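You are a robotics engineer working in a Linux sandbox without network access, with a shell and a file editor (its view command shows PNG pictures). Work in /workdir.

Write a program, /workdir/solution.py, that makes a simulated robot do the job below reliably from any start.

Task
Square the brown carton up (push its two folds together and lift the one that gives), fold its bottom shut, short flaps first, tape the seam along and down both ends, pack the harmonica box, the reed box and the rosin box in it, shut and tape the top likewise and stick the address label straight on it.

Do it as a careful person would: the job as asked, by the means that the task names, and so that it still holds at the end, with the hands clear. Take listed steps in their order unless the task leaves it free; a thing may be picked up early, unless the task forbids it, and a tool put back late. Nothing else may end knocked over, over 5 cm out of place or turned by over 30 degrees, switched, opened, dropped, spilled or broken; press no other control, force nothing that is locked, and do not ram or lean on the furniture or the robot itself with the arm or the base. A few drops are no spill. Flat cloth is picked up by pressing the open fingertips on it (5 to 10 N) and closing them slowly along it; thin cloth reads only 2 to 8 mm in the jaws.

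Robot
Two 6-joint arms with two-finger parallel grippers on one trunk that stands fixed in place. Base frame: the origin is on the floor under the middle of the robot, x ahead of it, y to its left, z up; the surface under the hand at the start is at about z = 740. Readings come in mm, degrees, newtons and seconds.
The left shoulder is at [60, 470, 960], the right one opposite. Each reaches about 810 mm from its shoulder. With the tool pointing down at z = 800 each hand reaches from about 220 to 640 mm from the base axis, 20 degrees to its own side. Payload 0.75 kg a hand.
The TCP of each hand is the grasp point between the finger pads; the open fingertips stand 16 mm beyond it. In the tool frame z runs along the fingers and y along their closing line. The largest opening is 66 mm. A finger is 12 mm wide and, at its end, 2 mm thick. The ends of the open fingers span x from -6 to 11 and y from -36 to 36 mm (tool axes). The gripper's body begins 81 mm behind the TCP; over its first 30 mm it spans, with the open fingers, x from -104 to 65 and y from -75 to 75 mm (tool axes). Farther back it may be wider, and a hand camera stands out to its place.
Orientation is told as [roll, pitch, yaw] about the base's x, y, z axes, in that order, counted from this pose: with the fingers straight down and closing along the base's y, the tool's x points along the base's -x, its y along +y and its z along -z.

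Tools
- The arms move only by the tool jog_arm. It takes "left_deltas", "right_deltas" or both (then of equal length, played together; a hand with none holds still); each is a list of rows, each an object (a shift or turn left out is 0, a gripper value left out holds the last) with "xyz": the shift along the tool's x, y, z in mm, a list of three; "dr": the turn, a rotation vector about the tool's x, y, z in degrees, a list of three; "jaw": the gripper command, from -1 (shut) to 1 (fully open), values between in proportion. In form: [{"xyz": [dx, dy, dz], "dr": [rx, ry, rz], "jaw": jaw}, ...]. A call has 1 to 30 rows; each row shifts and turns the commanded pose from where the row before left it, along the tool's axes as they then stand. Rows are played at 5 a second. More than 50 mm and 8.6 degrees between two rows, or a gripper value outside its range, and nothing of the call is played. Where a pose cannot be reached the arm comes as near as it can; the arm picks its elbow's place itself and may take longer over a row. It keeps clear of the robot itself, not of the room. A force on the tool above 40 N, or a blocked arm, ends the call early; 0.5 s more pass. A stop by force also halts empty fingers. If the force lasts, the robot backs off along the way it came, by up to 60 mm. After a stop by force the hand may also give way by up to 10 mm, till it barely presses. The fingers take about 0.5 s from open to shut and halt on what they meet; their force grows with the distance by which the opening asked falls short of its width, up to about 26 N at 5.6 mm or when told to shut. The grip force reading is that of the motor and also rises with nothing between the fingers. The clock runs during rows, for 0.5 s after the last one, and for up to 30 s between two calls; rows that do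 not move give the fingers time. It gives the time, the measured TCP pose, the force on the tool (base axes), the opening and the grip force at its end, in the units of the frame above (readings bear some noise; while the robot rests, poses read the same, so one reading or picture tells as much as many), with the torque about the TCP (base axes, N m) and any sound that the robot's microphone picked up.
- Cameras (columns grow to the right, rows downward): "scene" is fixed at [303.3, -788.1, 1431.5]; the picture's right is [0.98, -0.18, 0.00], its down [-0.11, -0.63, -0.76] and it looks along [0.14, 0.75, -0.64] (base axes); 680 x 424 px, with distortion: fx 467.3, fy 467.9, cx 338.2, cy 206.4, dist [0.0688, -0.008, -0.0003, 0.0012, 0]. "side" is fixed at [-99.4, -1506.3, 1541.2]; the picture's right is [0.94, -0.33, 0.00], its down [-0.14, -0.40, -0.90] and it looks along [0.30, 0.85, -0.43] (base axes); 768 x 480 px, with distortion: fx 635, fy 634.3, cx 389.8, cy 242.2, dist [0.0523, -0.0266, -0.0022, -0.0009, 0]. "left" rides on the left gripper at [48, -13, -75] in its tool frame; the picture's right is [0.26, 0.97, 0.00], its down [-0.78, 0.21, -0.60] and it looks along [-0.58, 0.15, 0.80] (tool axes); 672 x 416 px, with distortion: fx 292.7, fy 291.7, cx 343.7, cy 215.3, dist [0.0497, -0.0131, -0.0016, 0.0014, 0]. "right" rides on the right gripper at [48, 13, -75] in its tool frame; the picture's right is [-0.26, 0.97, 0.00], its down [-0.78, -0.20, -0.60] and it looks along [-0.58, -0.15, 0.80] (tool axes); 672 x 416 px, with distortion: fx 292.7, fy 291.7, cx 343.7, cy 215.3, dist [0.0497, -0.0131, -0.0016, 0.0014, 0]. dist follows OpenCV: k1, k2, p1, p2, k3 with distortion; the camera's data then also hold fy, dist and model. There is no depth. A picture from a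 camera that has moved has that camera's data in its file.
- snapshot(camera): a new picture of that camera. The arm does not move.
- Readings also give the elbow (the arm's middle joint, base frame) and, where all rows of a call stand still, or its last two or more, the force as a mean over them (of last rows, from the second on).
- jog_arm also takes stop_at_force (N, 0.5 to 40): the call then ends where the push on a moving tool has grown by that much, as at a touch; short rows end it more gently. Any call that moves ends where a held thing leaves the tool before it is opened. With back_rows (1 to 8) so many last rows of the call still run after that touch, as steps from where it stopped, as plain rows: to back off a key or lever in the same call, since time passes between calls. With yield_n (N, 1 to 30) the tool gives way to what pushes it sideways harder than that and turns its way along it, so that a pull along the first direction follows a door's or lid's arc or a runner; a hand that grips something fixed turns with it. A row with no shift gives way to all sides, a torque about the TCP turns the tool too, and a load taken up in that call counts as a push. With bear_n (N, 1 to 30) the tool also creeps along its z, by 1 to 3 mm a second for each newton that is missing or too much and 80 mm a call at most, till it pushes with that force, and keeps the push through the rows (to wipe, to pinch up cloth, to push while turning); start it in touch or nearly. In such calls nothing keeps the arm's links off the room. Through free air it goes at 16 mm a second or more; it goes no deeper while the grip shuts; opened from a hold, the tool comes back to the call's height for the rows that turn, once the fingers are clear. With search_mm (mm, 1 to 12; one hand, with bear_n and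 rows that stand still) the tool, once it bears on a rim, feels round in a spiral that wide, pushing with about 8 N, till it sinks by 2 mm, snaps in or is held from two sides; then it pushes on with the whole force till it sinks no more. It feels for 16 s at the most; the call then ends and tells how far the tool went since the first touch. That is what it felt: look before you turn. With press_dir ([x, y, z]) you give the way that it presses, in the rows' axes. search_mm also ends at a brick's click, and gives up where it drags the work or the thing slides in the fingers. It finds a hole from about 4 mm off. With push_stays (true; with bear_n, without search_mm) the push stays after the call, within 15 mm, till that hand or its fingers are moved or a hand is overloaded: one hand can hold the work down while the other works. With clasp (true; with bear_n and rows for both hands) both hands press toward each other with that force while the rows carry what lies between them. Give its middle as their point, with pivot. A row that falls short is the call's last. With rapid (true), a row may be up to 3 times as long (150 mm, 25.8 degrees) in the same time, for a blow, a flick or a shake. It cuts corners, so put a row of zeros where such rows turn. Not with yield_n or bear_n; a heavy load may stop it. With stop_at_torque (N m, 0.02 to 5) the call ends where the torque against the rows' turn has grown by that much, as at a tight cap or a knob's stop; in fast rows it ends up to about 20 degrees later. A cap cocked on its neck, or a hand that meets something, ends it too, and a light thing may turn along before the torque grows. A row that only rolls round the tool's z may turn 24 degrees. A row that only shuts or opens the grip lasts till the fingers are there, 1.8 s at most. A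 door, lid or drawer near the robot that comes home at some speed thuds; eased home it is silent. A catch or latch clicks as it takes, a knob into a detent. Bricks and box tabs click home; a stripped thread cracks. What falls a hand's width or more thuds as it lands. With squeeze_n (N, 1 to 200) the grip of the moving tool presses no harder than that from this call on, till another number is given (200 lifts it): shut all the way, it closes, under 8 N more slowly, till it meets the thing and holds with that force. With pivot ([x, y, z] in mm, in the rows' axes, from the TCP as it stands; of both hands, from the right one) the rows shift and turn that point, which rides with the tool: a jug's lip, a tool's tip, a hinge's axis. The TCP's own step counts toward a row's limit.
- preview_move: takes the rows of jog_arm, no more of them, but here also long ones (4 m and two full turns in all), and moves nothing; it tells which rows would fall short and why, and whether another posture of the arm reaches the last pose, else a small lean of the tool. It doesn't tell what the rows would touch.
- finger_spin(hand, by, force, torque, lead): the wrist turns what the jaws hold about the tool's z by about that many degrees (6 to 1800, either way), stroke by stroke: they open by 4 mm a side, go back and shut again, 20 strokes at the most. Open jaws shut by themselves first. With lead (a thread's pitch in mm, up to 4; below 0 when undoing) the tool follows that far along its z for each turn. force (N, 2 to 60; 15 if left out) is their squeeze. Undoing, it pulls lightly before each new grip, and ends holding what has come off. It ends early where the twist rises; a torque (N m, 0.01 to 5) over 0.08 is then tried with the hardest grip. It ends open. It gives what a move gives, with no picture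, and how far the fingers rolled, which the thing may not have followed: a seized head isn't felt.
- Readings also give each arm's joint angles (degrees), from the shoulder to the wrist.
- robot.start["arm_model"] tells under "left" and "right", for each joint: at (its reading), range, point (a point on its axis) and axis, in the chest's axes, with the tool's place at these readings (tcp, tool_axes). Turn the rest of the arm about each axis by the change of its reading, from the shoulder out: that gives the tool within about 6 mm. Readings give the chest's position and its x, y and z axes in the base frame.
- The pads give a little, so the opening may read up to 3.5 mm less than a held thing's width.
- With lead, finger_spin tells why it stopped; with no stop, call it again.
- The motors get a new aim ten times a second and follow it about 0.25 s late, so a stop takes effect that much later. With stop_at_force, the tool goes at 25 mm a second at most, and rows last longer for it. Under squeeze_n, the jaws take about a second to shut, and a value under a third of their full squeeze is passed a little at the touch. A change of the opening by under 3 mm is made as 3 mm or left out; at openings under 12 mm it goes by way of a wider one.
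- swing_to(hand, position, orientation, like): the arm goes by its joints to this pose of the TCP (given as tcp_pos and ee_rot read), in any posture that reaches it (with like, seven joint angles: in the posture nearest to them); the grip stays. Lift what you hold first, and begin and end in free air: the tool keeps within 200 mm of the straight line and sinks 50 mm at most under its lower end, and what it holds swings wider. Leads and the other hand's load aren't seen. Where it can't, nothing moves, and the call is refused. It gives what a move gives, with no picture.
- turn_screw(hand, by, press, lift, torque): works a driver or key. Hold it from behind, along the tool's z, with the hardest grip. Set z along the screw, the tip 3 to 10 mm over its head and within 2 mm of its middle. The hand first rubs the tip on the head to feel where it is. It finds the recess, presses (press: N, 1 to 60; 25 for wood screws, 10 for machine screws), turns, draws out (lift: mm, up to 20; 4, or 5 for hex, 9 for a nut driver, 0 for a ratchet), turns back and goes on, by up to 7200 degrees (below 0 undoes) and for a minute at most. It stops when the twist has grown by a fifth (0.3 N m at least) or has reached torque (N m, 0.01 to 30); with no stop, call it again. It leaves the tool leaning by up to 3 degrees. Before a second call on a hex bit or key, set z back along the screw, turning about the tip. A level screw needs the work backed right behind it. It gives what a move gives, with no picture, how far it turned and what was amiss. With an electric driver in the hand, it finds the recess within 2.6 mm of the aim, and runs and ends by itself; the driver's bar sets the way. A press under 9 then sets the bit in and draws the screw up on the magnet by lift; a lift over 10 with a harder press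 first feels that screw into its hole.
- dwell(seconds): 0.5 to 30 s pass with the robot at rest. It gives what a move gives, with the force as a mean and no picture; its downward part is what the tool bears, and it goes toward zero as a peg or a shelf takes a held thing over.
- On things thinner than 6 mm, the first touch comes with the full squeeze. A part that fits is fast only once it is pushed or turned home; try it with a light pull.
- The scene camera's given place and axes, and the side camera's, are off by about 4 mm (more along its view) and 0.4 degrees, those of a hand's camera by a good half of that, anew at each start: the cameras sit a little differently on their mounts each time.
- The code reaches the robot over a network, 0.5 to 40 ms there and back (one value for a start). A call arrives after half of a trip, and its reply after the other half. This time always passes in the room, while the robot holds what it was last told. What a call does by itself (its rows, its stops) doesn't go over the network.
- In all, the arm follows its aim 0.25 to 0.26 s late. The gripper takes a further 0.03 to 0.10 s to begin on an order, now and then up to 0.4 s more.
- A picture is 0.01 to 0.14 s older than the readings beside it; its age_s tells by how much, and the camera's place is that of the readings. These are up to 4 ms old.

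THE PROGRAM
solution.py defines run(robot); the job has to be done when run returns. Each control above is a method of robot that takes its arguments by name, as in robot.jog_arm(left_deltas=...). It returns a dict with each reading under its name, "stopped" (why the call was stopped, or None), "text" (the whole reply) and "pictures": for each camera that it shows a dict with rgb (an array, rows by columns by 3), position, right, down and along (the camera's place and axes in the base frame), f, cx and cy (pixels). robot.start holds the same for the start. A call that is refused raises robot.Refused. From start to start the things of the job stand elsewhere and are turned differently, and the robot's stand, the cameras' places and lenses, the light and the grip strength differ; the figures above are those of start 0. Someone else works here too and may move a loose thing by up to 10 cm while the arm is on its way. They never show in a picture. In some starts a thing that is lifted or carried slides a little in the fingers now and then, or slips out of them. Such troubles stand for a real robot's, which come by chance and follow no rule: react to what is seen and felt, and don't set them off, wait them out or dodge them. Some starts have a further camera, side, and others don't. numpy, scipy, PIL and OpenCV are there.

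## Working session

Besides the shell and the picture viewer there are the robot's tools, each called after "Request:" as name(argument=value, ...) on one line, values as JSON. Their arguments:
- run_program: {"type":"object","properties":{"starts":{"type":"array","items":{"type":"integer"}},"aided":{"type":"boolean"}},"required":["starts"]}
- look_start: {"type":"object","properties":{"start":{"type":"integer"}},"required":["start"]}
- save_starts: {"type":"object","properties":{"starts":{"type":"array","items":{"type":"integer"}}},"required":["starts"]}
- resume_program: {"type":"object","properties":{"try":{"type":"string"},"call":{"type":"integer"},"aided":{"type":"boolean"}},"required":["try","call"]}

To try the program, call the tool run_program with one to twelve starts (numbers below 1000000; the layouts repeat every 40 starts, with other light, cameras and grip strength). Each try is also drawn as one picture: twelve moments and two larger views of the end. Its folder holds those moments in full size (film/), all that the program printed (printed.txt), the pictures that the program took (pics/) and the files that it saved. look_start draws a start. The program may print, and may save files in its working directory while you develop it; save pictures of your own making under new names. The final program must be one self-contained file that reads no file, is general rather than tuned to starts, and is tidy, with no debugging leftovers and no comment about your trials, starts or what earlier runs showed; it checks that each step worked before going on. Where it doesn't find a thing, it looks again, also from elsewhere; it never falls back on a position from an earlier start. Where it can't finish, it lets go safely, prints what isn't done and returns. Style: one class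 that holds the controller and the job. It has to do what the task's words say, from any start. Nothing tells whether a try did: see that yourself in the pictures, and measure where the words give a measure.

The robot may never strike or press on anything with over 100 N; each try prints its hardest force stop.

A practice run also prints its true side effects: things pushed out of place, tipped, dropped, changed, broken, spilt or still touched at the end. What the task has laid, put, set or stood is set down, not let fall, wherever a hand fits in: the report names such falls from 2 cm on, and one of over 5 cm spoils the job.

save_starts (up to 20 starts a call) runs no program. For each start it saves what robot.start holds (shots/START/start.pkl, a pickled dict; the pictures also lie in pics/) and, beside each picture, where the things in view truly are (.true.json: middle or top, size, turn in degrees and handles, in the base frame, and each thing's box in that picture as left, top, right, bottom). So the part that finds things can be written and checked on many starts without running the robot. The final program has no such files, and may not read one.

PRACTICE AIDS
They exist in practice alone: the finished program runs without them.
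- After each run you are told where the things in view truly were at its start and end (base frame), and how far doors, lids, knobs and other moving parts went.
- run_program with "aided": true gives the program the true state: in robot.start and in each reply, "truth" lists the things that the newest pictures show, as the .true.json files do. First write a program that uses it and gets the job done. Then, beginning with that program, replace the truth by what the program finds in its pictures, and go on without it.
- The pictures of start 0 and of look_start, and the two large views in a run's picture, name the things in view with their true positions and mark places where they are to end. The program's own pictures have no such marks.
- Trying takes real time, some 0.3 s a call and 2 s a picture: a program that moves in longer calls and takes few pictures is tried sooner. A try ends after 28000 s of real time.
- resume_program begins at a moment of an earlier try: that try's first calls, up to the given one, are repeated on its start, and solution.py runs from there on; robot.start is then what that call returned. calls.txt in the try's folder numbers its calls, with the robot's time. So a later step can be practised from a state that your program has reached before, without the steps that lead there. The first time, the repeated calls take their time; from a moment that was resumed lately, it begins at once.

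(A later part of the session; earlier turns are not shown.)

Request:
run_program(starts=[200,201,202,203,204,205,206,207,208,209,210,211])

```text
start 200: the program ran to its end; ended at 1811 s after 898 calls; force stops 0; side effects: none; picture: runs/083_start200/film.png
truly, at the start (base frame, mm): brown carton middle [359.0, -225.0, 742.0], turned -4.0 degrees; harmonica box middle [417.0, 184.0, 755.0], turned -66.0 degrees; brown carton inside top [356.0, -270.0, 828.0], turned -4.0 degrees; reed box middle [359.0, 9.0, 753.0], turned 139.0 degrees; rosin box middle [317.0, 203.0, 754.0], turned 127.0 degrees; address label middle [549.0, 38.0, 815.0], turned -92.0 degrees; brown carton left wall middle [324.0, -223.0, 749.0], turned to 2.0 degrees (shut 90.0, open 0.0); brown carton left bottom flap middle [319.0, -313.0, 749.0], turned to 0.0 degrees (shut 90.0, open 0.0); brown carton front bottom flap middle [353.0, -319.0, 742.0], turned to 0.0 degrees (shut 90.0, open 0.0); brown carton left top flap middle [330.0, -133.0, 749.0], turned to 0.0 degrees (shut 90.0, open 0.0); brown carton front top flap middle [365.0, -131.0, 742.0], turned to 0.0 degrees (shut 90.0, open 0.0); label feeder middle [575.0, 37.0, 777.0], turned -92.0 degrees; brown carton back wall middle [529.0, -235.0, 752.0], turned to 178.0 degrees (shut 90.0, open 0.0); brown carton back bottom flap middle [523.0, -329.0, 752.0], turned to 0.0 degrees (shut 90.0, open 0.0); brown carton back top flap middle [534.0, -142.0, 752.0], turned to 0.0 degrees (shut 90.0, open 0.0); brown carton right bottom flap middle [558.0, -327.0, 745.0], turned to -0.0 degrees (shut 90.0, open 0.0)
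truly, at the end (base frame, mm): brown carton middle [446.0, -77.0, 792.0], turned -43.0 degrees; address label middle [412.0, -109.0, 845.0], turned -133.0 degrees; blue tape gun middle [422.0, -591.0, 769.0], turned 22.0 degrees; brown carton right top flap middle [444.0, -196.0, 839.0], turned to 90.0 degrees (shut 90.0, open 0.0); brown carton back top flap middle [358.0, -174.0, 843.0], turned to 90.2 degrees (shut 90.0, open 0.0); brown carton back wall middle [329.0, -206.0, 792.0], turned to 90.8 degrees (shut 90.0, open 0.0); brown carton right wall middle [476.0, -225.0, 792.0], turned to 89.2 degrees (shut 90.0, open 0.0); brown carton front top flap middle [416.0, -109.0, 843.0], turned to 90.3 degrees (shut 90.0, open 0.0)
truly, parts that move: brown carton left wall turns from 90 (shut) to 0 (open) degrees: 2 at the start, 2 to 135 on the way, 89.2 at the end; brown carton left bottom flap turns from 90 (shut) to 0 (open) degrees: 0 at the start, 0 to 149.8 on the way, 89.7 at the end; brown carton front bottom flap turns from 90 (shut) to 0 (open) degrees: 0 at the start, 0 to 90.3 on the way, 90 at the end; brown carton left top flap turns from 90 (shut) to 0 (open) degrees: 0 at the start, 0 to 150.7 on the way, 90.1 at the end; brown carton front top flap turns from 90 (shut) to 0 (open) degrees: 0 at the start, -2 to 90.3 on the way, 90.3 at the end; brown carton back wall turns from 90 (shut) to 0 (open) degrees: 178 at the start, 45 to 178 on the way, 90.8 at the end; brown carton back bottom flap turns from 90 (shut) to 0 (open) degrees: 0 at the start, -1.7 to 90.3 on the way, 90 at the end; brown carton back top flap turns from 90 (shut) to 0 (open) degrees: 0 at the start, 0 to 90.3 on the way, 90.2 at the end
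Couldn't slide the flat carton clear: there is no room or reach for the next move.

start 201: the program ran to its end; ended at 1544 s after 737 calls; force stops 0; side effects: none; picture: runs/083_start201/film.png
truly, at the start (base frame, mm): brown carton middle [390.0, -165.0, 742.0], turned -90.0 degrees; harmonica box middle [274.0, 33.0, 755.0], turned 102.0 degrees; brown carton inside top [345.0, -165.0, 828.0], turned -90.0 degrees; reed box middle [369.0, 109.0, 753.0], turned -75.0 degrees; rosin box middle [513.0, 178.0, 754.0], turned 156.0 degrees; address label middle [520.0, 70.0, 815.0], turned -90.0 degrees; brown carton left wall middle [390.0, -130.0, 749.0], turned to 2.0 degrees (shut 90.0, open 0.0); brown carton back wall middle [390.0, -335.0, 752.0], turned to 178.0 degrees (shut 90.0, open 0.0); brown carton left top flap middle [480.0, -130.0, 749.0], turned to 0.0 degrees (shut 90.0, open 0.0); brown carton front top flap middle [484.0, -165.0, 742.0], turned to 0.0 degrees (shut 90.0, open 0.0); brown carton left bottom flap middle [300.0, -130.0, 749.0], turned to 0.0 degrees (shut 90.0, open 0.0); brown carton front bottom flap middle [296.0, -165.0, 742.0], turned to 0.0 degrees (shut 90.0, open 0.0); brown carton back top flap middle [484.0, -335.0, 752.0], turned to 0.0 degrees (shut 90.0, open 0.0); brown carton back bottom flap middle [296.0, -335.0, 752.0], turned to 0.0 degrees (shut 90.0, open 0.0); brown carton right wall middle [390.0, -370.0, 745.0], turned to 2.0 degrees (shut 90.0, open 0.0); brown carton right bottom flap middle [300.0, -370.0, 745.0], turned to -0.0 degrees (shut 90.0, open 0.0)
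truly, at the end (base frame, mm): brown carton middle [441.0, -75.0, 792.0], turned -41.0 degrees; address label middle [407.0, -106.0, 845.0], turned -131.0 degrees; blue tape gun middle [423.0, -585.0, 769.0], turned 8.0 degrees; brown carton back top flap middle [354.0, -172.0, 843.0], turned to 90.2 degrees (shut 90.0, open 0.0); brown carton right top flap middle [443.0, -191.0, 837.0], turned to 92.4 degrees (shut 90.0, open 0.0); brown carton back wall middle [326.0, -204.0, 792.0], turned to 89.6 degrees (shut 90.0, open 0.0); brown carton right wall middle [475.0, -220.0, 792.0], turned to 90.4 degrees (shut 90.0, open 0.0); brown carton front top flap middle [413.0, -107.0, 843.0], turned to 90.3 degrees (shut 90.0, open 0.0)
truly, parts that move: brown carton left wall turns from 90 (shut) to 0 (open) degrees: 2 at the start, 2 to 135 on the way, 90.4 at the end; brown carton back wall turns from 90 (shut) to 0 (open) degrees: 178 at the start, 45 to 178 on the way, 89.6 at the end; brown carton left top flap turns from 90 (shut) to 0 (open) degrees: 0 at the start, 0 to 135.6 on the way, 90 at the end; brown carton front top flap turns from 90 (shut) to 0 (open) degrees: 0 at the start, -1.6 to 90.3 on the way, 90.3 at the end; brown carton left bottom flap turns from 90 (shut) to 0 (open) degrees: 0 at the start, 0 to 146.3 on the way, 89.7 at the end; brown carton front bottom flap turns from 90 (shut) to 0 (open) degrees: 0 at the start, -0.4 to 90.3 on the way, 90 at the end; brown carton back top flap turns from 90 (shut) to 0 (open) degrees: 0 at the start, -1.3 to 90.3 on the way, 90.2 at the end; brown carton back bottom flap turns from 90 (shut) to 0 (open) degrees: 0 at the start, -1.9 to 90.3 on the way, 90 at the end

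start 202: the program ran to its end; ended at 1560 s after 760 calls; force stops 0; side effects: none; picture: runs/083_start202/film.png
truly, at the start (base frame, mm): brown carton middle [329.0, -125.0, 742.0], turned -63.0 degrees; harmonica box middle [266.0, 123.0, 755.0], turned 100.0 degrees; brown carton inside top [289.0, -145.0, 828.0], turned -63.0 degrees; reed box middle [372.0, 89.0, 753.0], turned -172.0 degrees; rosin box middle [415.0, 247.0, 754.0], turned 38.0 degrees; address label middle [583.0, 7.0, 815.0], turned -87.0 degrees; brown carton back wall middle [406.0, -276.0, 752.0], turned to 178.0 degrees (shut 90.0, open 0.0); brown carton left wall middle [313.0, -93.0, 749.0], turned to 2.0 degrees (shut 90.0, open 0.0); brown carton front top flap middle [413.0, -82.0, 742.0], turned to 0.0 degrees (shut 90.0, open 0.0); brown carton back top flap middle [489.0, -234.0, 752.0], turned to 0.0 degrees (shut 90.0, open 0.0); brown carton left top flap middle [394.0, -53.0, 749.0], turned to 0.0 degrees (shut 90.0, open 0.0); brown carton right wall middle [421.0, -308.0, 745.0], turned to 2.0 degrees (shut 90.0, open 0.0); brown carton front bottom flap middle [245.0, -167.0, 742.0], turned to 0.0 degrees (shut 90.0, open 0.0); brown carton back bottom flap middle [322.0, -319.0, 752.0], turned to 0.0 degrees (shut 90.0, open 0.0); brown carton left bottom flap middle [233.0, -134.0, 749.0], turned to 0.0 degrees (shut 90.0, open 0.0); brown carton right top flap middle [502.0, -267.0, 745.0], turned to -0.0 degrees (shut 90.0, open 0.0)
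truly, at the end (base frame, mm): brown carton middle [422.0, -94.0, 792.0], turned -40.0 degrees; address label middle [388.0, -128.0, 845.0], turned -131.0 degrees; brown carton right top flap middle [425.0, -211.0, 839.0], turned to 90.0 degrees (shut 90.0, open 0.0); brown carton back top flap middle [338.0, -193.0, 843.0], turned to 90.2 degrees (shut 90.0, open 0.0); blue tape gun middle [518.0, -532.0, 769.0], turned 21.0 degrees; brown carton back wall middle [310.0, -226.0, 792.0], turned to 90.3 degrees (shut 90.0, open 0.0); brown carton right wall middle [458.0, -239.0, 792.0], turned to 89.7 degrees (shut 90.0, open 0.0); brown carton front top flap middle [394.0, -126.0, 843.0], turned to 90.3 degrees (shut 90.0, open 0.0); brown carton left top flap middle [306.0, -109.0, 839.0], turned to 90.2 degrees (shut 90.0, open 0.0)
truly, parts that move: brown carton back wall turns from 90 (shut) to 0 (open) degrees: 178 at the start, 45 to 178 on the way, 90.3 at the end; brown carton left wall turns from 90 (shut) to 0 (open) degrees: 2 at the start, 2 to 135 on the way, 89.7 at the end; brown carton front top flap turns from 90 (shut) to 0 (open) degrees: 0 at the start, -1.1 to 90.3 on the way, 90.3 at the end; brown carton back top flap turns from 90 (shut) to 0 (open) degrees: 0 at the start, 0 to 90.3 on the way, 90.2 at the end; brown carton left top flap turns from 90 (shut) to 0 (open) degrees: 0 at the start, 0 to 148.1 on the way, 90.2 at the end; brown carton right wall turns from 90 (shut) to 0 (open) degrees: 2 at the start, 2 to 94.2 on the way, 89.7 at the end; brown carton front bottom flap turns from 90 (shut) to 0 (open) degrees: 0 at the start, -0.2 to 90.3 on the way, 90 at the end; brown carton back bottom flap turns from 90 (shut) to 0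 (open) degrees: 0 at the start, -1.4 to 90.3 on the way, 90 at the end

start 203: the program ran to its end; ended at 1553 s after 745 calls; force stops 0; side effects: none; picture: runs/083_start203/film.png
truly, at the start (base frame, mm): brown carton middle [394.0, -198.0, 742.0], turned -75.0 degrees; harmonica box middle [283.0, 15.0, 755.0], turned -73.0 degrees; brown carton inside top [351.0, -210.0, 828.0], turned -75.0 degrees; reed box middle [389.0, 30.0, 753.0], turned 4.0 degrees; rosin box middle [261.0, 135.0, 754.0], turned 133.0 degrees; address label middle [521.0, 46.0, 815.0], turned -89.0 degrees; brown carton back wall middle [437.0, -362.0, 752.0], turned to 178.0 degrees (shut 90.0, open 0.0); brown carton back top flap middle [528.0, -338.0, 752.0], turned to 0.0 degrees (shut 90.0, open 0.0); brown carton right wall middle [446.0, -396.0, 745.0], turned to 2.0 degrees (shut 90.0, open 0.0); brown carton right top flap middle [533.0, -373.0, 745.0], turned to -0.0 degrees (shut 90.0, open 0.0); brown carton back bottom flap middle [347.0, -386.0, 752.0], turned to 0.0 degrees (shut 90.0, open 0.0); brown carton right bottom flap middle [359.0, -419.0, 745.0], turned to -0.0 degrees (shut 90.0, open 0.0); brown carton front top flap middle [484.0, -174.0, 742.0], turned to 0.0 degrees (shut 90.0, open 0.0); brown carton left wall middle [385.0, -164.0, 749.0], turned to 2.0 degrees (shut 90.0, open 0.0); brown carton left top flap middle [472.0, -141.0, 749.0], turned to 0.0 degrees (shut 90.0, open 0.0); brown carton front bottom flap middle [303.0, -222.0, 742.0], turned to 0.0 degrees (shut 90.0, open 0.0)
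truly, at the end (base frame, mm): brown carton middle [442.0, -76.0, 792.0], turned -43.0 degrees; address label middle [410.0, -109.0, 845.0], turned -132.0 degrees; blue tape gun middle [476.0, -614.0, 769.0], turned 11.0 degrees; brown carton right top flap middle [441.0, -196.0, 839.0], turned to 90.0 degrees (shut 90.0, open 0.0); brown carton back top flap middle [356.0, -175.0, 843.0], turned to 90.2 degrees (shut 90.0, open 0.0); brown carton back wall middle [327.0, -206.0, 792.0], turned to 91.8 degrees (shut 90.0, open 0.0); brown carton right wall middle [473.0, -224.0, 792.0], turned to 88.2 degrees (shut 90.0, open 0.0)
truly, parts that move: brown carton back wall turns from 90 (shut) to 0 (open) degrees: 178 at the start, 45 to 178 on the way, 91.8 at the end; brown carton back top flap turns from 90 (shut) to 0 (open) degrees: 0 at the start, 0 to 90.3 on the way, 90.2 at the end; brown carton right wall turns from 90 (shut) to 0 (open) degrees: 2 at the start, 2 to 135 on the way, 88.2 at the end; brown carton right top flap turns from 90 (shut) to 0 (open) degrees: -0 at the start, -0 to 147 on the way, 90 at the end; brown carton back bottom flap turns from 90 (shut) to 0 (open) degrees: 0 at the start, -1.2 to 90.3 on the way, 90 at the end; brown carton right bottom flap turns from 90 (shut) to 0 (open) degrees: -0 at the start, -0 to 150.1 on the way, 89.7 at the end; brown carton front top flap turns from 90 (shut) to 0 (open) degrees: 0 at the start, -1.1 to 90.3 on the way, 90.3 at the end; brown carton left wall turns from 90 (shut) to 0 (open) degrees: 2 at the start, 2 to 135 on the way, 88.2 at the end

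start 204: the program ran to its end; ended at 1527 s after 755 calls; force stops 0; side effects: none; picture: runs/083_start204/film.png
truly, at the start (base frame, mm): brown carton middle [465.0, -217.0, 742.0], turned -82.0 degrees; harmonica box middle [288.0, -7.0, 755.0], turned -101.0 degrees; brown carton inside top [421.0, -223.0, 828.0], turned -82.0 degrees; reed box middle [459.0, 28.0, 753.0], turned 49.0 degrees; rosin box middle [348.0, 186.0, 754.0], turned 13.0 degrees; address label middle [559.0, 66.0, 815.0], turned -87.0 degrees; brown carton front bottom flap middle [372.0, -230.0, 742.0], turned to 0.0 degrees (shut 90.0, open 0.0); brown carton left bottom flap middle [371.0, -195.0, 749.0], turned to 0.0 degrees (shut 90.0, open 0.0); brown carton left wall middle [460.0, -182.0, 749.0], turned to 2.0 degrees (shut 90.0, open 0.0); brown carton back bottom flap middle [396.0, -398.0, 752.0], turned to 0.0 degrees (shut 90.0, open 0.0); brown carton back wall middle [489.0, -385.0, 752.0], turned to 178.0 degrees (shut 90.0, open 0.0); brown carton left top flap middle [549.0, -169.0, 749.0], turned to 0.0 degrees (shut 90.0, open 0.0); brown carton front top flap middle [558.0, -204.0, 742.0], turned to 0.0 degrees (shut 90.0, open 0.0); brown carton right bottom flap middle [405.0, -432.0, 745.0], turned to -0.0 degrees (shut 90.0, open 0.0); brown carton right wall middle [494.0, -420.0, 745.0], turned to 2.0 degrees (shut 90.0, open 0.0); brown carton back top flap middle [582.0, -372.0, 752.0], turned to 0.0 degrees (shut 90.0, open 0.0)
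truly, at the end (base frame, mm): brown carton middle [444.0, -72.0, 792.0], turned -42.0 degrees; address label middle [413.0, -103.0, 845.0], turned -132.0 degrees; blue tape gun middle [458.0, -630.0, 769.0], turned 28.0 degrees; brown carton right top flap middle [444.0, -191.0, 839.0], turned to 90.0 degrees (shut 90.0, open 0.0); brown carton back top flap middle [359.0, -171.0, 843.0], turned to 90.2 degrees (shut 90.0, open 0.0); brown carton back wall middle [330.0, -203.0, 792.0], turned to 91.4 degrees (shut 90.0, open 0.0); brown carton right wall middle [477.0, -220.0, 792.0], turned to 88.6 degrees (shut 90.0, open 0.0); brown carton front top flap middle [415.0, -104.0, 843.0], turned to 90.3 degrees (shut 90.0, open 0.0)
truly, parts that move: brown carton front bottom flap turns from 90 (shut) to 0 (open) degrees: 0 at the start, -0.8 to 90.3 on the way, 90 at the end; brown carton left bottom flap turns from 90 (shut) to 0 (open) degrees: 0 at the start, 0 to 148.2 on the way, 89.7 at the end; brown carton left wall turns from 90 (shut) to 0 (open) degrees: 2 at the start, 2 to 135 on the way, 88.6 at the end; brown carton back bottom flap turns from 90 (shut) to 0 (open) degrees: 0 at the start, -1.5 to 90.3 on the way, 90 at the end; brown carton back wall turns from 90 (shut) to 0 (open) degrees: 178 at the start, 45 to 178 on the way, 91.4 at the end; brown carton left top flap turns from 90 (shut) to 0 (open) degrees: 0 at the start, 0 to 151.3 on the way, 90.1 at the end; brown carton front top flap turns from 90 (shut) to 0 (open) degrees: 0 at the start, -1.4 to 90.3 on the way, 90.3 at the end; brown carton right bottom flap turns from 90 (shut) to 0 (open) degrees: -0 at the start, -0 to 149.7 on the way, 89.7 at the end

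start 205: the program ran to its end; ended at 735 s after 347 calls; force stops 0; side effects: none; picture: runs/083_start205/film.png
truly, at the start (base frame, mm): brown carton middle [420.0, -201.0, 742.0], turned -107.0 degrees; harmonica box middle [273.0, 60.0, 755.0], turned -112.0 degrees; brown carton inside top [378.0, -188.0, 828.0], turned -107.0 degrees; reed box middle [393.0, 18.0, 753.0], turned -51.0 degrees; rosin box middle [438.0, 209.0, 754.0], turned -176.0 degrees; address label middle [500.0, 21.0, 815.0], turned -90.0 degrees; brown carton back top flap middle [459.0, -392.0, 752.0], turned to 0.0 degrees (shut 90.0, open 0.0); brown carton back wall middle [369.0, -364.0, 752.0], turned to 178.0 degrees (shut 90.0, open 0.0); label feeder middle [526.0, 21.0, 777.0], turned -90.0 degrees; brown carton right top flap middle [444.0, -424.0, 745.0], turned to -0.0 degrees (shut 90.0, open 0.0); brown carton right wall middle [359.0, -397.0, 745.0], turned to 2.0 degrees (shut 90.0, open 0.0); brown carton front top flap middle [510.0, -230.0, 742.0], turned to 0.0 degrees (shut 90.0, open 0.0); brown carton back bottom flap middle [280.0, -335.0, 752.0], turned to 0.0 degrees (shut 90.0, open 0.0); brown carton left top flap middle [517.0, -195.0, 749.0], turned to 0.0 degrees (shut 90.0, open 0.0); brown carton left wall middle [431.0, -168.0, 749.0], turned to 2.0 degrees (shut 90.0, open 0.0); brown carton right bottom flap middle [273.0, -370.0, 745.0], turned to -0.0 degrees (shut 90.0, open 0.0)
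truly, at the end (base frame, mm): brown carton middle [368.0, -327.0, 742.0], turned -78.0 degrees; harmonica box middle [499.0, 283.0, 755.0], turned 0.0 degrees; reed box middle [270.0, 301.0, 753.0], turned -179.0 degrees; rosin box middle [382.0, 310.0, 754.0], turned 180.0 degrees; address label middle [500.0, 21.0, 815.0], turned -90.0 degrees; brown carton back bottom flap middle [274.0, -334.0, 915.0], turned to 0.2 degrees (shut 90.0, open 0.0); brown carton back wall middle [366.0, -314.0, 915.0], turned to 85.6 degrees (shut 90.0, open 0.0); brown carton right bottom flap middle [305.0, -458.0, 828.0], turned to 0.8 degrees (shut 90.0, open 0.0); brown carton right wall middle [393.0, -440.0, 829.0], turned to 94.4 degrees (shut 90.0, open 0.0); brown carton back top flap middle [457.0, -295.0, 915.0], turned to 0.5 degrees (shut 90.0, open 0.0); brown carton right top flap middle [480.0, -421.0, 828.0], turned to 0.5 degrees (shut 90.0, open 0.0); brown carton left bottom flap middle [254.0, -221.0, 828.0], turned to 0.1 degrees (shut 90.0, open 0.0); brown carton left wall middle [342.0, -202.0, 828.0], turned to 94.4 degrees (shut 90.0, open 0.0); brown carton front bottom flap middle [277.0, -347.0, 742.0], turned to 1.0 degrees (shut 90.0, open 0.0); blue tape gun middle [428.0, -682.0, 769.0], turned 15.0 degrees; brown carton left top flap middle [429.0, -183.0, 828.0], turned to 0.1 degrees (shut 90.0, open 0.0)
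truly, parts that move: brown carton back top flap turns from 90 (shut) to 0 (open) degrees: 0 at the start, 0 to 0.5 on the way, 0.5 at the end; brown carton back wall turns from 90 (shut) to 0 (open) degrees: 178 at the start, 45 to 178 on the way, 85.6 at the end; brown carton right top flap turns from 90 (shut) to 0 (open) degrees: -0 at the start, -0.1 to 0.6 on the way, 0.5 at the end; brown carton right wall turns from 90 (shut) to 0 (open) degrees: 2 at the start, 2 to 135 on the way, 94.4 at the end; brown carton front top flap turns from 90 (shut) to 0 (open) degrees: 0 at the start, 0 to 1.1 on the way, 1 at the end; brown carton back bottom flap turns from 90 (shut) to 0 (open) degrees: 0 at the start, 0 to 0.2 on the way, 0.2 at the end; brown carton left top flap turns from 90 (shut) to 0 (open) degrees: 0 at the start, 0 to 0.3 on the way, 0.1 at the end; brown carton left wall turns from 90 (shut) to 0 (open) degrees: 2 at the start, 2 to 135 on the way, 94.4 at the end
Couldn't put the harmonica box aside: the harmonica box has moved.
Couldn't square the carton: a pose is out of reach.
Couldn't square the carton: a pose is out of reach.
Couldn't stand the carton up: there is no room or reach for the next move.
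Couldn't stand the carton up: there is no room or reach for the next move.
Couldn't stand the carton up: there is no room or reach for the next move.
Couldn't stand the carton up: there is no room or reach for the next move.
Couldn't stand the carton up: there is no room or reach for the next move.
Giving up, as it didn't manage to stand the carton up. Not done: fold the short bottom flaps, tape the bottom, turn the carton over, pack the harmonica box, pack the reed box, pack the rosin box, fold the short top flaps, tape the top, lay the label on, press the label down.

start 206: the program ran to its end; ended at 1694 s after 829 calls; force stops 0; side effects: none; picture: runs/083_start206/film.png
truly, at the start (base frame, mm): brown carton middle [393.0, -133.0, 742.0], turned -95.0 degrees; harmonica box middle [253.0, 93.0, 755.0], turned -53.0 degrees; brown carton inside top [349.0, -130.0, 828.0], turned -95.0 degrees; reed box middle [359.0, 289.0, 753.0], turned 78.0 degrees; rosin box middle [255.0, 250.0, 754.0], turned -50.0 degrees; address label middle [470.0, 120.0, 815.0], turned -90.0 degrees; brown carton left bottom flap middle [306.0, -91.0, 749.0], turned to 0.0 degrees (shut 90.0, open 0.0); brown carton front bottom flap middle [299.0, -126.0, 742.0], turned to 0.0 degrees (shut 90.0, open 0.0); brown carton left wall middle [396.0, -98.0, 749.0], turned to 2.0 degrees (shut 90.0, open 0.0); label feeder middle [496.0, 120.0, 777.0], turned -90.0 degrees; brown carton back bottom flap middle [286.0, -295.0, 752.0], turned to 0.0 degrees (shut 90.0, open 0.0); brown carton left top flap middle [486.0, -106.0, 749.0], turned to 0.0 degrees (shut 90.0, open 0.0); brown carton front top flap middle [487.0, -141.0, 742.0], turned to 0.0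 degrees (shut 90.0, open 0.0); brown carton back wall middle [379.0, -303.0, 752.0], turned to 178.0 degrees (shut 90.0, open 0.0); brown carton right bottom flap middle [287.0, -330.0, 745.0], turned to -0.0 degrees (shut 90.0, open 0.0); brown carton right wall middle [376.0, -338.0, 745.0], turned to 2.0 degrees (shut 90.0, open 0.0)
truly, at the end (base frame, mm): brown carton middle [438.0, -79.0, 792.0], turned -44.0 degrees; address label middle [403.0, -112.0, 845.0], turned -132.0 degrees; blue tape gun middle [365.0, -534.0, 769.0], turned 11.0 degrees; brown carton right top flap middle [435.0, -198.0, 839.0], turned to 90.0 degrees (shut 90.0, open 0.0); brown carton back top flap middle [351.0, -176.0, 843.0], turned to 90.2 degrees (shut 90.0, open 0.0); brown carton back wall middle [321.0, -207.0, 792.0], turned to 91.8 degrees (shut 90.0, open 0.0); brown carton right wall middle [467.0, -228.0, 792.0], turned to 88.2 degrees (shut 90.0, open 0.0)
truly, parts that move: brown carton left bottom flap turns from 90 (shut) to 0 (open) degrees: 0 at the start, 0 to 147.9 on the way, 89.7 at the end; brown carton front bottom flap turns from 90 (shut) to 0 (open) degrees: 0 at the start, -0.7 to 90.3 on the way, 90 at the end; brown carton left wall turns from 90 (shut) to 0 (open) degrees: 2 at the start, 2 to 135 on the way, 88.2 at the end; brown carton back bottom flap turns from 90 (shut) to 0 (open) degrees: 0 at the start, -1.5 to 90.3 on the way, 90.1 at the end; brown carton left top flap turns from 90 (shut) to 0 (open) degrees: 0 at the start, 0 to 149.7 on the way, 90 at the end; brown carton front top flap turns from 90 (shut) to 0 (open) degrees: 0 at the start, -1.1 to 90.3 on the way, 90.3 at the end; brown carton back wall turns from 90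 (shut) to 0 (open) degrees: 178 at the start, 45 to 178 on the way, 91.8 at the end; brown carton right bottom flap turns from 90 (shut) to 0 (open) degrees: -0 at the start, -0 to 150 on the way, 89.7 at the end

start 207: the program ran to its end; ended at 1513 s after 723 calls; force stops 0; side effects: none; picture: runs/083_start207/film.png
truly, at the start (base frame, mm): brown carton middle [390.0, -241.0, 742.0], turned -96.0 degrees; harmonica box middle [378.0, -39.0, 755.0], turned 162.0 degrees; brown carton inside top [345.0, -237.0, 828.0], turned -96.0 degrees; reed box middle [315.0, 169.0, 753.0], turned 151.0 degrees; rosin box middle [450.0, 76.0, 754.0], turned -164.0 degrees; address label middle [586.0, 23.0, 815.0], turned -111.0 degrees; brown carton back top flap middle [465.0, -420.0, 752.0], turned to 0.0 degrees (shut 90.0, open 0.0); brown carton back wall middle [372.0, -410.0, 752.0], turned to 178.0 degrees (shut 90.0, open 0.0); brown carton front top flap middle [483.0, -251.0, 742.0], turned to 0.0 degrees (shut 90.0, open 0.0); brown carton left top flap middle [483.0, -216.0, 749.0], turned to 0.0 degrees (shut 90.0, open 0.0); brown carton left wall middle [394.0, -206.0, 749.0], turned to 2.0 degrees (shut 90.0, open 0.0); brown carton right top flap middle [457.0, -455.0, 745.0], turned to -0.0 degrees (shut 90.0, open 0.0); brown carton right wall middle [368.0, -445.0, 745.0], turned to 2.0 degrees (shut 90.0, open 0.0); brown carton back bottom flap middle [278.0, -400.0, 752.0], turned to 0.0 degrees (shut 90.0, open 0.0); brown carton front bottom flap middle [296.0, -231.0, 742.0], turned to 0.0 degrees (shut 90.0, open 0.0); brown carton left bottom flap middle [304.0, -197.0, 749.0], turned to 0.0 degrees (shut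 90.0, open 0.0)
truly, at the end (base frame, mm): brown carton middle [438.0, -73.0, 792.0], turned -43.0 degrees; address label middle [404.0, -106.0, 845.0], turned -131.0 degrees; brown carton right top flap middle [438.0, -194.0, 839.0], turned to 90.1 degrees (shut 90.0, open 0.0); brown carton back top flap middle [353.0, -173.0, 843.0], turned to 90.2 degrees (shut 90.0, open 0.0); brown carton back wall middle [324.0, -205.0, 792.0], turned to 92.0 degrees (shut 90.0, open 0.0); brown carton right wall middle [470.0, -222.0, 792.0], turned to 88.0 degrees (shut 90.0, open 0.0); blue tape gun middle [563.0, -658.0, 769.0], turned 21.0 degrees
truly, parts that move: brown carton back top flap turns from 90 (shut) to 0 (open) degrees: 0 at the start, 0 to 90.3 on the way, 90.2 at the end; brown carton back wall turns from 90 (shut) to 0 (open) degrees: 178 at the start, 45 to 178 on the way, 92 at the end; brown carton front top flap turns from 90 (shut) to 0 (open) degrees: 0 at the start, -1.7 to 90.3 on the way, 90.3 at the end; brown carton left top flap turns from 90 (shut) to 0 (open) degrees: 0 at the start, 0 to 149.6 on the way, 90.9 at the end; brown carton left wall turns from 90 (shut) to 0 (open) degrees: 2 at the start, 2 to 135 on the way, 88 at the end; brown carton right top flap turns from 90 (shut) to 0 (open) degrees: -0 at the start, -0 to 146.6 on the way, 90.1 at the end; brown carton right wall turns from 90 (shut) to 0 (open) degrees: 2 at the start, 2 to 135 on the way, 88 at the end; brown carton back bottom flap turns from 90 (shut) to 0 (open) degrees: 0 at the start, -2.3 to 90.3 on the way, 90 at the end

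start 208: the program ran to its end; ended at 1466 s after 714 calls; force stops 0; side effects: none; picture: runs/083_start208/film.png
truly, at the start (base frame, mm): harmonica box middle [382.0, 89.0, 755.0], turned -93.0 degrees; brown carton inside top [486.0, -170.0, 828.0], turned -104.0 degrees; reed box middle [339.0, -137.0, 753.0], turned 75.0 degrees; rosin box middle [575.0, 171.0, 754.0], turned 115.0 degrees; address label middle [572.0, 48.0, 815.0], turned -106.0 degrees; brown carton front bottom flap middle [438.0, -158.0, 742.0], turned to 0.0 degrees (shut 90.0, open 0.0); brown carton left bottom flap middle [450.0, -125.0, 749.0], turned to 0.0 degrees (shut 90.0, open 0.0); brown carton back bottom flap middle [398.0, -323.0, 752.0], turned to 0.0 degrees (shut 90.0, open 0.0); brown carton right bottom flap middle [393.0, -359.0, 745.0], turned to -0.0 degrees (shut 90.0, open 0.0); brown carton left wall middle [537.0, -147.0, 749.0], turned to 2.0 degrees (shut 90.0, open 0.0); brown carton back wall middle [489.0, -346.0, 752.0], turned to 178.0 degrees (shut 90.0, open 0.0); label feeder middle [597.0, 41.0, 777.0], turned -106.0 degrees; brown carton right wall middle [480.0, -380.0, 745.0], turned to 2.0 degrees (shut 90.0, open 0.0); brown carton left top flap middle [625.0, -168.0, 749.0], turned to 0.0 degrees (shut 90.0, open 0.0); brown carton front top flap middle [620.0, -203.0, 742.0], turned to 0.0 degrees (shut 90.0, open 0.0)
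truly, at the end (base frame, mm): brown carton middle [479.0, -66.0, 792.0], turned -44.0 degrees; address label middle [386.0, -153.0, 845.0], turned -134.0 degrees; brown carton back top flap middle [387.0, -159.0, 843.0], turned to 90.2 degrees (shut 90.0, open 0.0); brown carton right top flap middle [475.0, -183.0, 839.0], turned to 90.0 degrees (shut 90.0, open 0.0); brown carton back wall middle [357.0, -190.0, 792.0], turned to 89.6 degrees (shut 90.0, open 0.0); brown carton right wall middle [505.0, -213.0, 792.0], turned to 90.4 degrees (shut 90.0, open 0.0)
truly, parts that move: brown carton front bottom flap turns from 90 (shut) to 0 (open) degrees: 0 at the start, -0.1 to 90.3 on the way, 90 at the end; brown carton left bottom flap turns from 90 (shut) to 0 (open) degrees: 0 at the start, 0 to 148.7 on the way, 89.7 at the end; brown carton back bottom flap turns from 90 (shut) to 0 (open) degrees: 0 at the start, -1.7 to 90.3 on the way, 90 at the end; brown carton right bottom flap turns from 90 (shut) to 0 (open) degrees: -0 at the start, -0 to 148.7 on the way, 89.7 at the end; brown carton left wall turns from 90 (shut) to 0 (open) degrees: 2 at the start, 2 to 135 on the way, 90.4 at the end; brown carton back wall turns from 90 (shut) to 0 (open) degrees: 178 at the start, 45 to 178 on the way, 89.6 at the end; brown carton right wall turns from 90 (shut) to 0 (open) degrees: 2 at the start, 2 to 135 on the way, 90.4 at the end; brown carton left top flap turns from 90 (shut) to 0 (open) degrees: 0 at the start, 0 to 148.2 on the way, 90 at the end

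start 209: the program ran to its end; ended at 1983 s after 785 calls; force stops 0; side effects: none; picture: runs/083_start209/film.png
truly, at the start (base frame, mm): brown carton middle [343.0, -143.0, 742.0], turned -84.0 degrees; harmonica box middle [342.0, 228.0, 755.0], turned 113.0 degrees; brown carton inside top [298.0, -147.0, 828.0], turned -84.0 degrees; reed box middle [429.0, 55.0, 753.0], turned 45.0 degrees; rosin box middle [440.0, 257.0, 754.0], turned -95.0 degrees; address label middle [576.0, 141.0, 815.0], turned -122.0 degrees; brown carton front top flap middle [436.0, -134.0, 742.0], turned to 0.0 degrees (shut 90.0, open 0.0); brown carton back top flap middle [453.0, -303.0, 752.0], turned to 0.0 degrees (shut 90.0, open 0.0); brown carton left top flap middle [429.0, -99.0, 749.0], turned to 0.0 degrees (shut 90.0, open 0.0); brown carton back wall middle [360.0, -312.0, 752.0], turned to 178.0 degrees (shut 90.0, open 0.0); brown carton left wall middle [339.0, -108.0, 749.0], turned to 2.0 degrees (shut 90.0, open 0.0); brown carton right top flap middle [453.0, -338.0, 745.0], turned to -0.0 degrees (shut 90.0, open 0.0); brown carton right wall middle [363.0, -347.0, 745.0], turned to 2.0 degrees (shut 90.0, open 0.0); brown carton front bottom flap middle [249.0, -152.0, 742.0], turned to 0.0 degrees (shut 90.0, open 0.0); brown carton back bottom flap middle [266.0, -321.0, 752.0], turned to 0.0 degrees (shut 90.0, open 0.0); brown carton left bottom flap middle [250.0, -117.0, 749.0], turned to 0.0 degrees (shut 90.0, open 0.0)
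truly, at the end (base frame, mm): brown carton middle [416.0, -20.0, 792.0], turned -87.0 degrees; harmonica box middle [333.0, 365.0, 755.0], turned 90.0 degrees; reed box middle [544.0, 302.0, 753.0], turned -180.0 degrees; rosin box middle [423.0, 311.0, 754.0], turned 180.0 degrees; address label middle [576.0, 141.0, 815.0], turned -122.0 degrees; blue tape gun middle [461.0, -538.0, 769.0], turned 19.0 degrees; brown carton right top flap middle [336.0, -149.0, 882.0], turned to 0.0 degrees (shut 90.0, open 0.0); brown carton left top flap middle [323.0, 95.0, 882.0], turned to 0.0 degrees (shut 90.0, open 0.0); brown carton right wall middle [336.0, -149.0, 792.0], turned to 88.3 degrees (shut 90.0, open 0.0)
truly, parts that move: brown carton front top flap turns from 90 (shut) to 0 (open) degrees: 0 at the start, -0.9 to 2.2 on the way, 1 at the end; brown carton back top flap turns from 90 (shut) to 0 (open) degrees: 0 at the start, -1 to 3.7 on the way, -0.5 at the end; brown carton left top flap turns from 90 (shut) to 0 (open) degrees: 0 at the start, 0 to 0 on the way, 0 at the end; brown carton back wall turns from 90 (shut) to 0 (open) degrees: 178 at the start, 45 to 178 on the way, 91.7 at the end; brown carton left wall turns from 90 (shut) to 0 (open) degrees: 2 at the start, 2 to 135 on the way, 88.3 at the end; brown carton right top flap turns from 90 (shut) to 0 (open) degrees: -0 at the start, -0 to -0 on the way, 0 at the end; brown carton right wall turns from 90 (shut) to 0 (open) degrees: 2 at the start, 2 to 135 on the way, 88.3 at the end; brown carton front bottom flap turns from 90 (shut) to 0 (open) degrees: 0 at the start, -0.3 to 90.3 on the way, 90.2 at the end
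Couldn't pack the harmonica box: the harmonica box has moved.
Couldn't recover: the harmonica box isn't found.
Couldn't recover: the harmonica box isn't found.
Couldn't recover: the harmonica box isn't found.
Couldn't recover: the harmonica box isn't found.
Couldn't recover: the harmonica box isn't found.
Couldn't recover: the harmonica box isn't found.
Couldn't recover: the harmonica box isn't found.
Couldn't recover: the harmonica box isn't found.
Couldn't recover: the harmonica box isn't found.
Couldn't recover: the harmonica box isn't found.
Couldn't recover: the harmonica box isn't found.
Couldn't recover: the harmonica box isn't found.
Couldn't recover: the harmonica box isn't found.
Couldn't recover: the harmonica box isn't found.
Couldn't recover: the harmonica box isn't found.
Giving up, as it didn't manage to recover. Not done: pack the harmonica box, pack the reed box, pack the rosin box, fold the short top flaps, tape the top, lay the label on, press the label down.

start 210: the program ran to its end; ended at 1840 s after 919 calls; force stops 0; side effects: none; picture: runs/083_start210/film.png
truly, at the start (base frame, mm): brown carton middle [428.0, -179.0, 742.0], turned -91.0 degrees; harmonica box middle [245.0, -42.0, 755.0], turned 81.0 degrees; brown carton inside top [384.0, -178.0, 828.0], turned -91.0 degrees; reed box middle [528.0, 204.0, 753.0], turned -65.0 degrees; rosin box middle [372.0, 95.0, 754.0], turned 122.0 degrees; address label middle [461.0, 35.0, 815.0], turned -90.0 degrees; label feeder middle [487.0, 35.0, 777.0], turned -90.0 degrees; brown carton front bottom flap middle [335.0, -177.0, 742.0], turned to 0.0 degrees (shut 90.0, open 0.0); brown carton left bottom flap middle [339.0, -141.0, 749.0], turned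 to 0.0 degrees (shut 90.0, open 0.0); brown carton left wall middle [429.0, -144.0, 749.0], turned to 2.0 degrees (shut 90.0, open 0.0); brown carton back bottom flap middle [330.0, -346.0, 752.0], turned to 0.0 degrees (shut 90.0, open 0.0); brown carton back wall middle [424.0, -349.0, 752.0], turned to 178.0 degrees (shut 90.0, open 0.0); brown carton right bottom flap middle [333.0, -382.0, 745.0], turned to -0.0 degrees (shut 90.0, open 0.0); brown carton right wall middle [423.0, -384.0, 745.0], turned to 2.0 degrees (shut 90.0, open 0.0); brown carton left top flap middle [519.0, -146.0, 749.0], turned to 0.0 degrees (shut 90.0, open 0.0); brown carton front top flap middle [522.0, -181.0, 742.0], turned to 0.0 degrees (shut 90.0, open 0.0)
truly, at the end (base frame, mm): brown carton middle [438.0, -86.0, 792.0], turned -43.0 degrees; address label middle [405.0, -118.0, 845.0], turned -132.0 degrees; blue tape gun middle [388.0, -543.0, 769.0], turned 10.0 degrees; brown carton right top flap middle [437.0, -204.0, 839.0], turned to 90.0 degrees (shut 90.0, open 0.0); brown carton back top flap middle [350.0, -183.0, 843.0], turned to 90.1 degrees (shut 90.0, open 0.0); brown carton back wall middle [321.0, -214.0, 792.0], turned to 90.3 degrees (shut 90.0, open 0.0); brown carton right wall middle [469.0, -233.0, 792.0], turned to 89.7 degrees (shut 90.0, open 0.0); brown carton front top flap middle [409.0, -118.0, 843.0], turned to 90.3 degrees (shut 90.0, open 0.0)
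truly, parts that move: brown carton front bottom flap turns from 90 (shut) to 0 (open) degrees: 0 at the start, -0.4 to 90.3 on the way, 90 at the end; brown carton left bottom flap turns from 90 (shut) to 0 (open) degrees: 0 at the start, 0 to 147.4 on the way, 89.7 at the end; brown carton left wall turns from 90 (shut) to 0 (open) degrees: 2 at the start, 2 to 135 on the way, 89.7 at the end; brown carton back bottom flap turns from 90 (shut) to 0 (open) degrees: 0 at the start, -2 to 90.3 on the way, 90 at the end; brown carton back wall turns from 90 (shut) to 0 (open) degrees: 178 at the start, 45 to 178 on the way, 90.3 at the end; brown carton right bottom flap turns from 90 (shut) to 0 (open) degrees: -0 at the start, -0 to 149.6 on the way, 89.7 at the end; brown carton right wall turns from 90 (shut) to 0 (open) degrees: 2 at the start, 2 to 135 on the way, 89.7 at the end; brown carton left top flap turns from 90 (shut) to 0 (open) degrees: 0 at the start, 0 to 147.6 on the way, 90 at the end
Couldn't tape the bottom: a move was stopped: stopped in row 13 (right hand): the held thing left the tool; the commanded pose is now the measured one.

start 211: the program ran to its end; ended at 1539 s after 759 calls; force stops 0; side effects: none; picture: runs/083_start211/film.png
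truly, at the start (base frame, mm): brown carton middle [352.0, -204.0, 742.0], turned -68.0 degrees; harmonica box middle [310.0, 237.0, 755.0], turned 143.0 degrees; brown carton inside top [311.0, -221.0, 828.0], turned -68.0 degrees; reed box middle [352.0, 98.0, 753.0], turned -104.0 degrees; rosin box middle [500.0, 210.0, 754.0], turned 110.0 degrees; address label middle [594.0, -19.0, 815.0], turned -91.0 degrees; brown carton left wall middle [339.0, -172.0, 749.0], turned to 2.0 degrees (shut 90.0, open 0.0); brown carton left bottom flap middle [256.0, -206.0, 749.0], turned to 0.0 degrees (shut 90.0, open 0.0); brown carton left top flap middle [422.0, -137.0, 749.0], turned to 0.0 degrees (shut 90.0, open 0.0); brown carton front bottom flap middle [265.0, -240.0, 742.0], turned to 0.0 degrees (shut 90.0, open 0.0); brown carton front top flap middle [439.0, -168.0, 742.0], turned to 0.0 degrees (shut 90.0, open 0.0); brown carton back wall middle [417.0, -361.0, 752.0], turned to 178.0 degrees (shut 90.0, open 0.0); brown carton back bottom flap middle [330.0, -397.0, 752.0], turned to 0.0 degrees (shut 90.0, open 0.0); brown carton back top flap middle [504.0, -326.0, 752.0], turned to 0.0 degrees (shut 90.0, open 0.0); brown carton right wall middle [430.0, -394.0, 745.0], turned to 2.0 degrees (shut 90.0, open 0.0); brown carton right bottom flap middle [347.0, -428.0, 745.0], turned to -0.0 degrees (shut 90.0, open 0.0)
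truly, at the end (base frame, mm): brown carton middle [441.0, -105.0, 792.0], turned -42.0 degrees; address label middle [408.0, -138.0, 845.0], turned -132.0 degrees; brown carton right top flap middle [441.0, -222.0, 839.0], turned to 90.0 degrees (shut 90.0, open 0.0); brown carton back top flap middle [354.0, -202.0, 843.0], turned to 90.2 degrees (shut 90.0, open 0.0); brown carton back wall middle [325.0, -233.0, 792.0], turned to 90.4 degrees (shut 90.0, open 0.0); brown carton right wall middle [473.0, -252.0, 792.0], turned to 89.6 degrees (shut 90.0, open 0.0); blue tape gun middle [544.0, -595.0, 769.0], turned 12.0 degrees; brown carton front top flap middle [412.0, -137.0, 843.0], turned to 90.3 degrees (shut 90.0, open 0.0); brown carton left top flap middle [325.0, -116.0, 839.0], turned to 90.0 degrees (shut 90.0, open 0.0)
truly, parts that move: brown carton left wall turns from 90 (shut) to 0 (open) degrees: 2 at the start, 2 to 135 on the way, 89.6 at the end; brown carton left bottom flap turns from 90 (shut) to 0 (open) degrees: 0 at the start, 0 to 143 on the way, 89.7 at the end; brown carton left top flap turns from 90 (shut) to 0 (open) degrees: 0 at the start, 0 to 146.9 on the way, 90 at the end; brown carton front bottom flap turns from 90 (shut) to 0 (open) degrees: 0 at the start, -0.4 to 90.3 on the way, 90 at the end; brown carton front top flap turns from 90 (shut) to 0 (open) degrees: 0 at the start, -1.5 to 90.3 on the way, 90.3 at the end; brown carton back wall turns from 90 (shut) to 0 (open) degrees: 178 at the start, 45 to 178 on the way, 90.4 at the end; brown carton back bottom flap turns from 90 (shut) to 0 (open) degrees: 0 at the start, -3.3 to 90.3 on the way, 90 at the end; brown carton back top flap turns from 90 (shut)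 to 0 (open) degrees: 0 at the start, -0.9 to 90.3 on the way, 90.2 at the end
Couldn't put the reed box aside: the reed box has moved.
```

```bash
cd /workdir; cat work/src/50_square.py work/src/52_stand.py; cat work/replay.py
```

```text
    # ---- Squaring the carton

    def follow_at(self, frame, step=8, **ways):
        """Takes one hand or both along poses that are told in a frame."""
        self.follow({hand: [placed(frame, pose) for pose in poses] for hand, poses in ways.items()}, step=step)

    def ready_at(self, frame, hand, way, rolls=(90, -90)):
        """Takes a hand to the beginning of the poses way(roll), which are told in a frame, and gives the roll that suits it."""
        options = [(roll,) for roll in rolls]
        return self.ready_one(hand, lambda roll: [placed(frame, pose) for pose in way(roll)], options, ignore=("carton",))[1][0]

    def square_up(self):
        """Opens the carton to a tube, and bends its creases so far and for so long that they spring back to square."""
        carton = self.things["carton"]
        fold, angle = placed(carton.frame, LEFT_FOLD), 0 if carton.shape is flat_shape else carton.extras[0]
        if angle < 65:
            twist, slid = self.raise_fold(fold, angle)
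        else:
            self.clear_for(RIGHT)
            self.grip({RIGHT: OPENING})
            twist, slid = self.ready_at(fold, RIGHT, lambda roll: [*forking(roll, angle)[:2], *bending(roll, 0)]), 0
            self.follow_at(fold, right=[forking(twist, angle)[1], fork(twist, angle, 0, 0, 0, 3), fork(twist, angle)])
        aside = slid + BENDING_SLIDE
        self.hoped = [thing(tube_shape, "brown", placed(carton.frame, level(aside, 0, 0, 0)), (a,)) for a in (90, 60, 15)]
        self.follow_at(fold, 6, right=bending(twist, slid))
        self.show("over")
        for _ in range(2):
            self.call("dwell", seconds=30)
        self.show("dwelt")
        self.follow_at(fold, right=[*[fork(twist, a, aside) for a in np.linspace(BENT, 88, 10)],
                                    fork(twist, 88, aside, 0, 20, 45)])
        self.show("free")
        self.review()

    def raise_fold(self, fold, angle):
        """Pushes the carton's two folds together and lifts the right one, which gives, till the walls have passed the upright.
        Gives the right hand's roll, and how far the carton has slid."""
        self.grip({LEFT: 0, RIGHT: 0})
        roll = self.ready_at(fold, LEFT, stopping)
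        if angle < 9:
            self.ready_at(fold, RIGHT, lambda _: poking(), (0,))
            self.confirm("carton")
            self.follow_at(fold, 6, left=[stop(roll, 0, 0, 12)], right=[poke(0, 0, 10, -4)])
            self.confirm("carton")
            self.hope_for(tube_shape, extras=(15,))
            self.touch_table(LEFT, 4)
            self.touch_table(RIGHT, 4.5)
            self.follow_at(fold, 6, left=[stop(roll, 0)], right=[poke(0, 0)])
            self.show("in")
            for angles in ((0, 4, 8, 16, 25, 35, 45, 55, 65), (55, 45, 35, 25)):
                pushes = np.interp(angles, (8, 25), (1.2, 0.3))
                self.follow_at(fold, left=[stop(roll, push) for push in pushes], right=list(map(poke, angles, pushes)))
            self.follow_at(fold, right=[poke(25, 0, 20, 8), poke(25, 0, 30, 60)])
            self.show("poked")
            angle = 14
        else:
            self.follow_at(fold, 6, left=[stop(roll, 0, 0, 12), stop(roll)])
        self.grip({RIGHT: OPENING})
        twist = self.ready_at(fold, RIGHT, lambda roll: forking(roll, angle))
        self.follow_at(fold, 20, right=[forking(twist, angle)[1]])
        self.follow_at(fold, right=[fork(twist, angle, 0, 0, 0, 3), *[fork(twist, a) for a in np.linspace(angle, 70, 10)[1:]]])
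        self.show("70")
        self.follow_at(fold, left=[stop(roll, 0, 0, 0, 12), stop(roll, 0, SHIFT, 0, 10)],
                       right=[fork(twist, 70), fork(twist, 70, SHIFT)])
        self.follow_at(fold, right=[fork(twist, a, SHIFT) for a in (76, 82, 87)])
        for _ in range(3):
            pushed = (self.miss(LEFT) @ fold[1])[1] + 2
            lead = pushed - (self.miss(RIGHT) @ fold[1])[1]
            self.follow_at(fold, right=[fork(twist, 87, SHIFT - lead)])
        self.show("87")
        self.follow_at(fold, 10, left=[stop(roll, 0, SHIFT, 30, 20), stop(roll, 0, SHIFT, 90, 70)],
                       right=[fork(twist, 92, SHIFT - lead), fork(twist, 100, SHIFT - (lead + pushed) / 2)])
        self.travel(LEFT, REST)
        return twist, SHIFT - pushed

    def touch_table(self, hand, depth):
        """With the fingertips aimed depth into the table: takes the height at which they rest as the table's."""
        self.note("touch", hand, self.miss(hand)[2] - depth)
        self.shift[hand] = self.shift[hand] - np.clip(self.miss(hand)[2] - depth, -2, 2) * UP

    def stand_up(self):
        """Takes the lying tube by its upper near flap and stands it at the folding place, that end up."""
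        tube, place = placed(self.things["carton"].frame, TUBE), self.folding_place()
        swing = turn_between(tube[1], place[1])[2]

        def tipped(pitch, lift):
            """The tube pitched up over its far lower edge, which is drawn to its place on the way."""
            late = max(pitch, 60)
            frame = tube[1] @ rz((late - 60) / 30 * swing)
            first = tube[0] + tube[1] @ vec(85 * cos(self.things["carton"].extras[0]), -TALL, 0)
            last = place[0] + frame @ (vec(0, -BREADTH, 0) + rx(90 - late) @ vec(0, 2 * BREADTH, 2 * TALL))
            axes = frame @ rx(90 - pitch)
            centre = first + min(pitch / 50, 1) * (last - first) - axes @ vec(0, BREADTH, TALL)
            return vec(*centre[:2], TABLE + BREADTH * cos(pitch) + TALL * sin(pitch) + lift), axes

        def clears(track):
            rim = rim_of(LENGTH, BREADTH, (-TALL, -WALL))
            return all(room_between(carried(box, rim), self.room["label"]) > 15 for box in track[3:])

        # It is turned in the air and set down straight: dragged over the table, it would be pulled out of square.
        tracks = [[tipped(pitch, lift * min(pitch / 60, 1)) for pitch in (0, 10, 20, 30, 40, 50, 60, 68, 76, 84, 90)]
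                  for lift in (35, 55, 75, 95)]
        track = [*next(filter(clears, tracks), tracks[-1]), tipped(90, 2)]
        self.note("lift", track[-2][0][2] - TABLE - TALL)

        def way(*hold):
            return [on_tube(track[0], *hold, 50), *[on_tube(box, *hold) for box in track], on_tube(track[-1], *hold, 50)]

        self.grip({LEFT: 48})
        poses, _ = self.ready_one(LEFT, way, TUBE_HOLDS, ignore=("carton",))
        self.confirm("carton", LEFT)
        self.go(LEFT, poses[1], step=10)
        self.grip({LEFT: 0})
        self.check_grip(LEFT, "flap", 3)
        self.hope_for(upturned_shape, shifted(place, (TALL + WALL) * UP), (0,) * 5)
        self.show("pinched")
        self.go(LEFT, *poses[2:-1], step=10, angle=3)
        self.grip({LEFT: 40})
        self.go(LEFT, poses[-1], step=10)
        self.show("free")
        self.review()
from case import *
import json
def view(b,run,start,name,near=None):
    f=f'/workdir/runs/{run}_start{start}/pics/{name}'; p=json.load(open(f+'.json')); cam=name.split('_')[1]
    v=SimpleNamespace(camera=cam,told=camera_pose(p),distortion=p.get('dist',[0]*5),focal=vec(p['f'],p.get('fy',p['f'])),centre=vec(p['cx'],p['cy']),read=None,rgb=np.array(Image.open(f+'.png').convert('RGB')))
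    if cam in HANDS:
        qs=inverse(cam,placed(v.told,seen_from(b.mount[cam],ORIGIN)))
        v.read=max(qs,key=lambda q:q[4])
    if cam in b.grey: b.balance(v)
    return v
def rebuild(run,start):
    f=f'/workdir/work/re_{run}_{start}.pkl'
    b=Packer(FakeRobot(start%40)); b.note=lambda *a:None
    names=sorted([os.path.basename(x)[:-4] for x in glob.glob(f'/workdir/runs/{run}_start{start}/pics/*.png')],key=lambda n:int(n.split('_')[0]))
    b.names=names; b.skew={n.split('_')[1]:np.zeros(6) for n in names if n.startswith('000')}
    if os.path.exists(f): b.__dict__.update(pickle.load(open(f,'rb'))); return b
    sv=[n for n in names if not n.startswith('000')][:12+len(b.skew)]
    V=[view(b,run,start,n) for n in sv]; print(b.find_all(V)); b.map_table(V)
    pickle.dump({k:getattr(b,k) for k in('offset','shift','skew','grey','things','room','edge','end')},open(f,'wb')); return b
```

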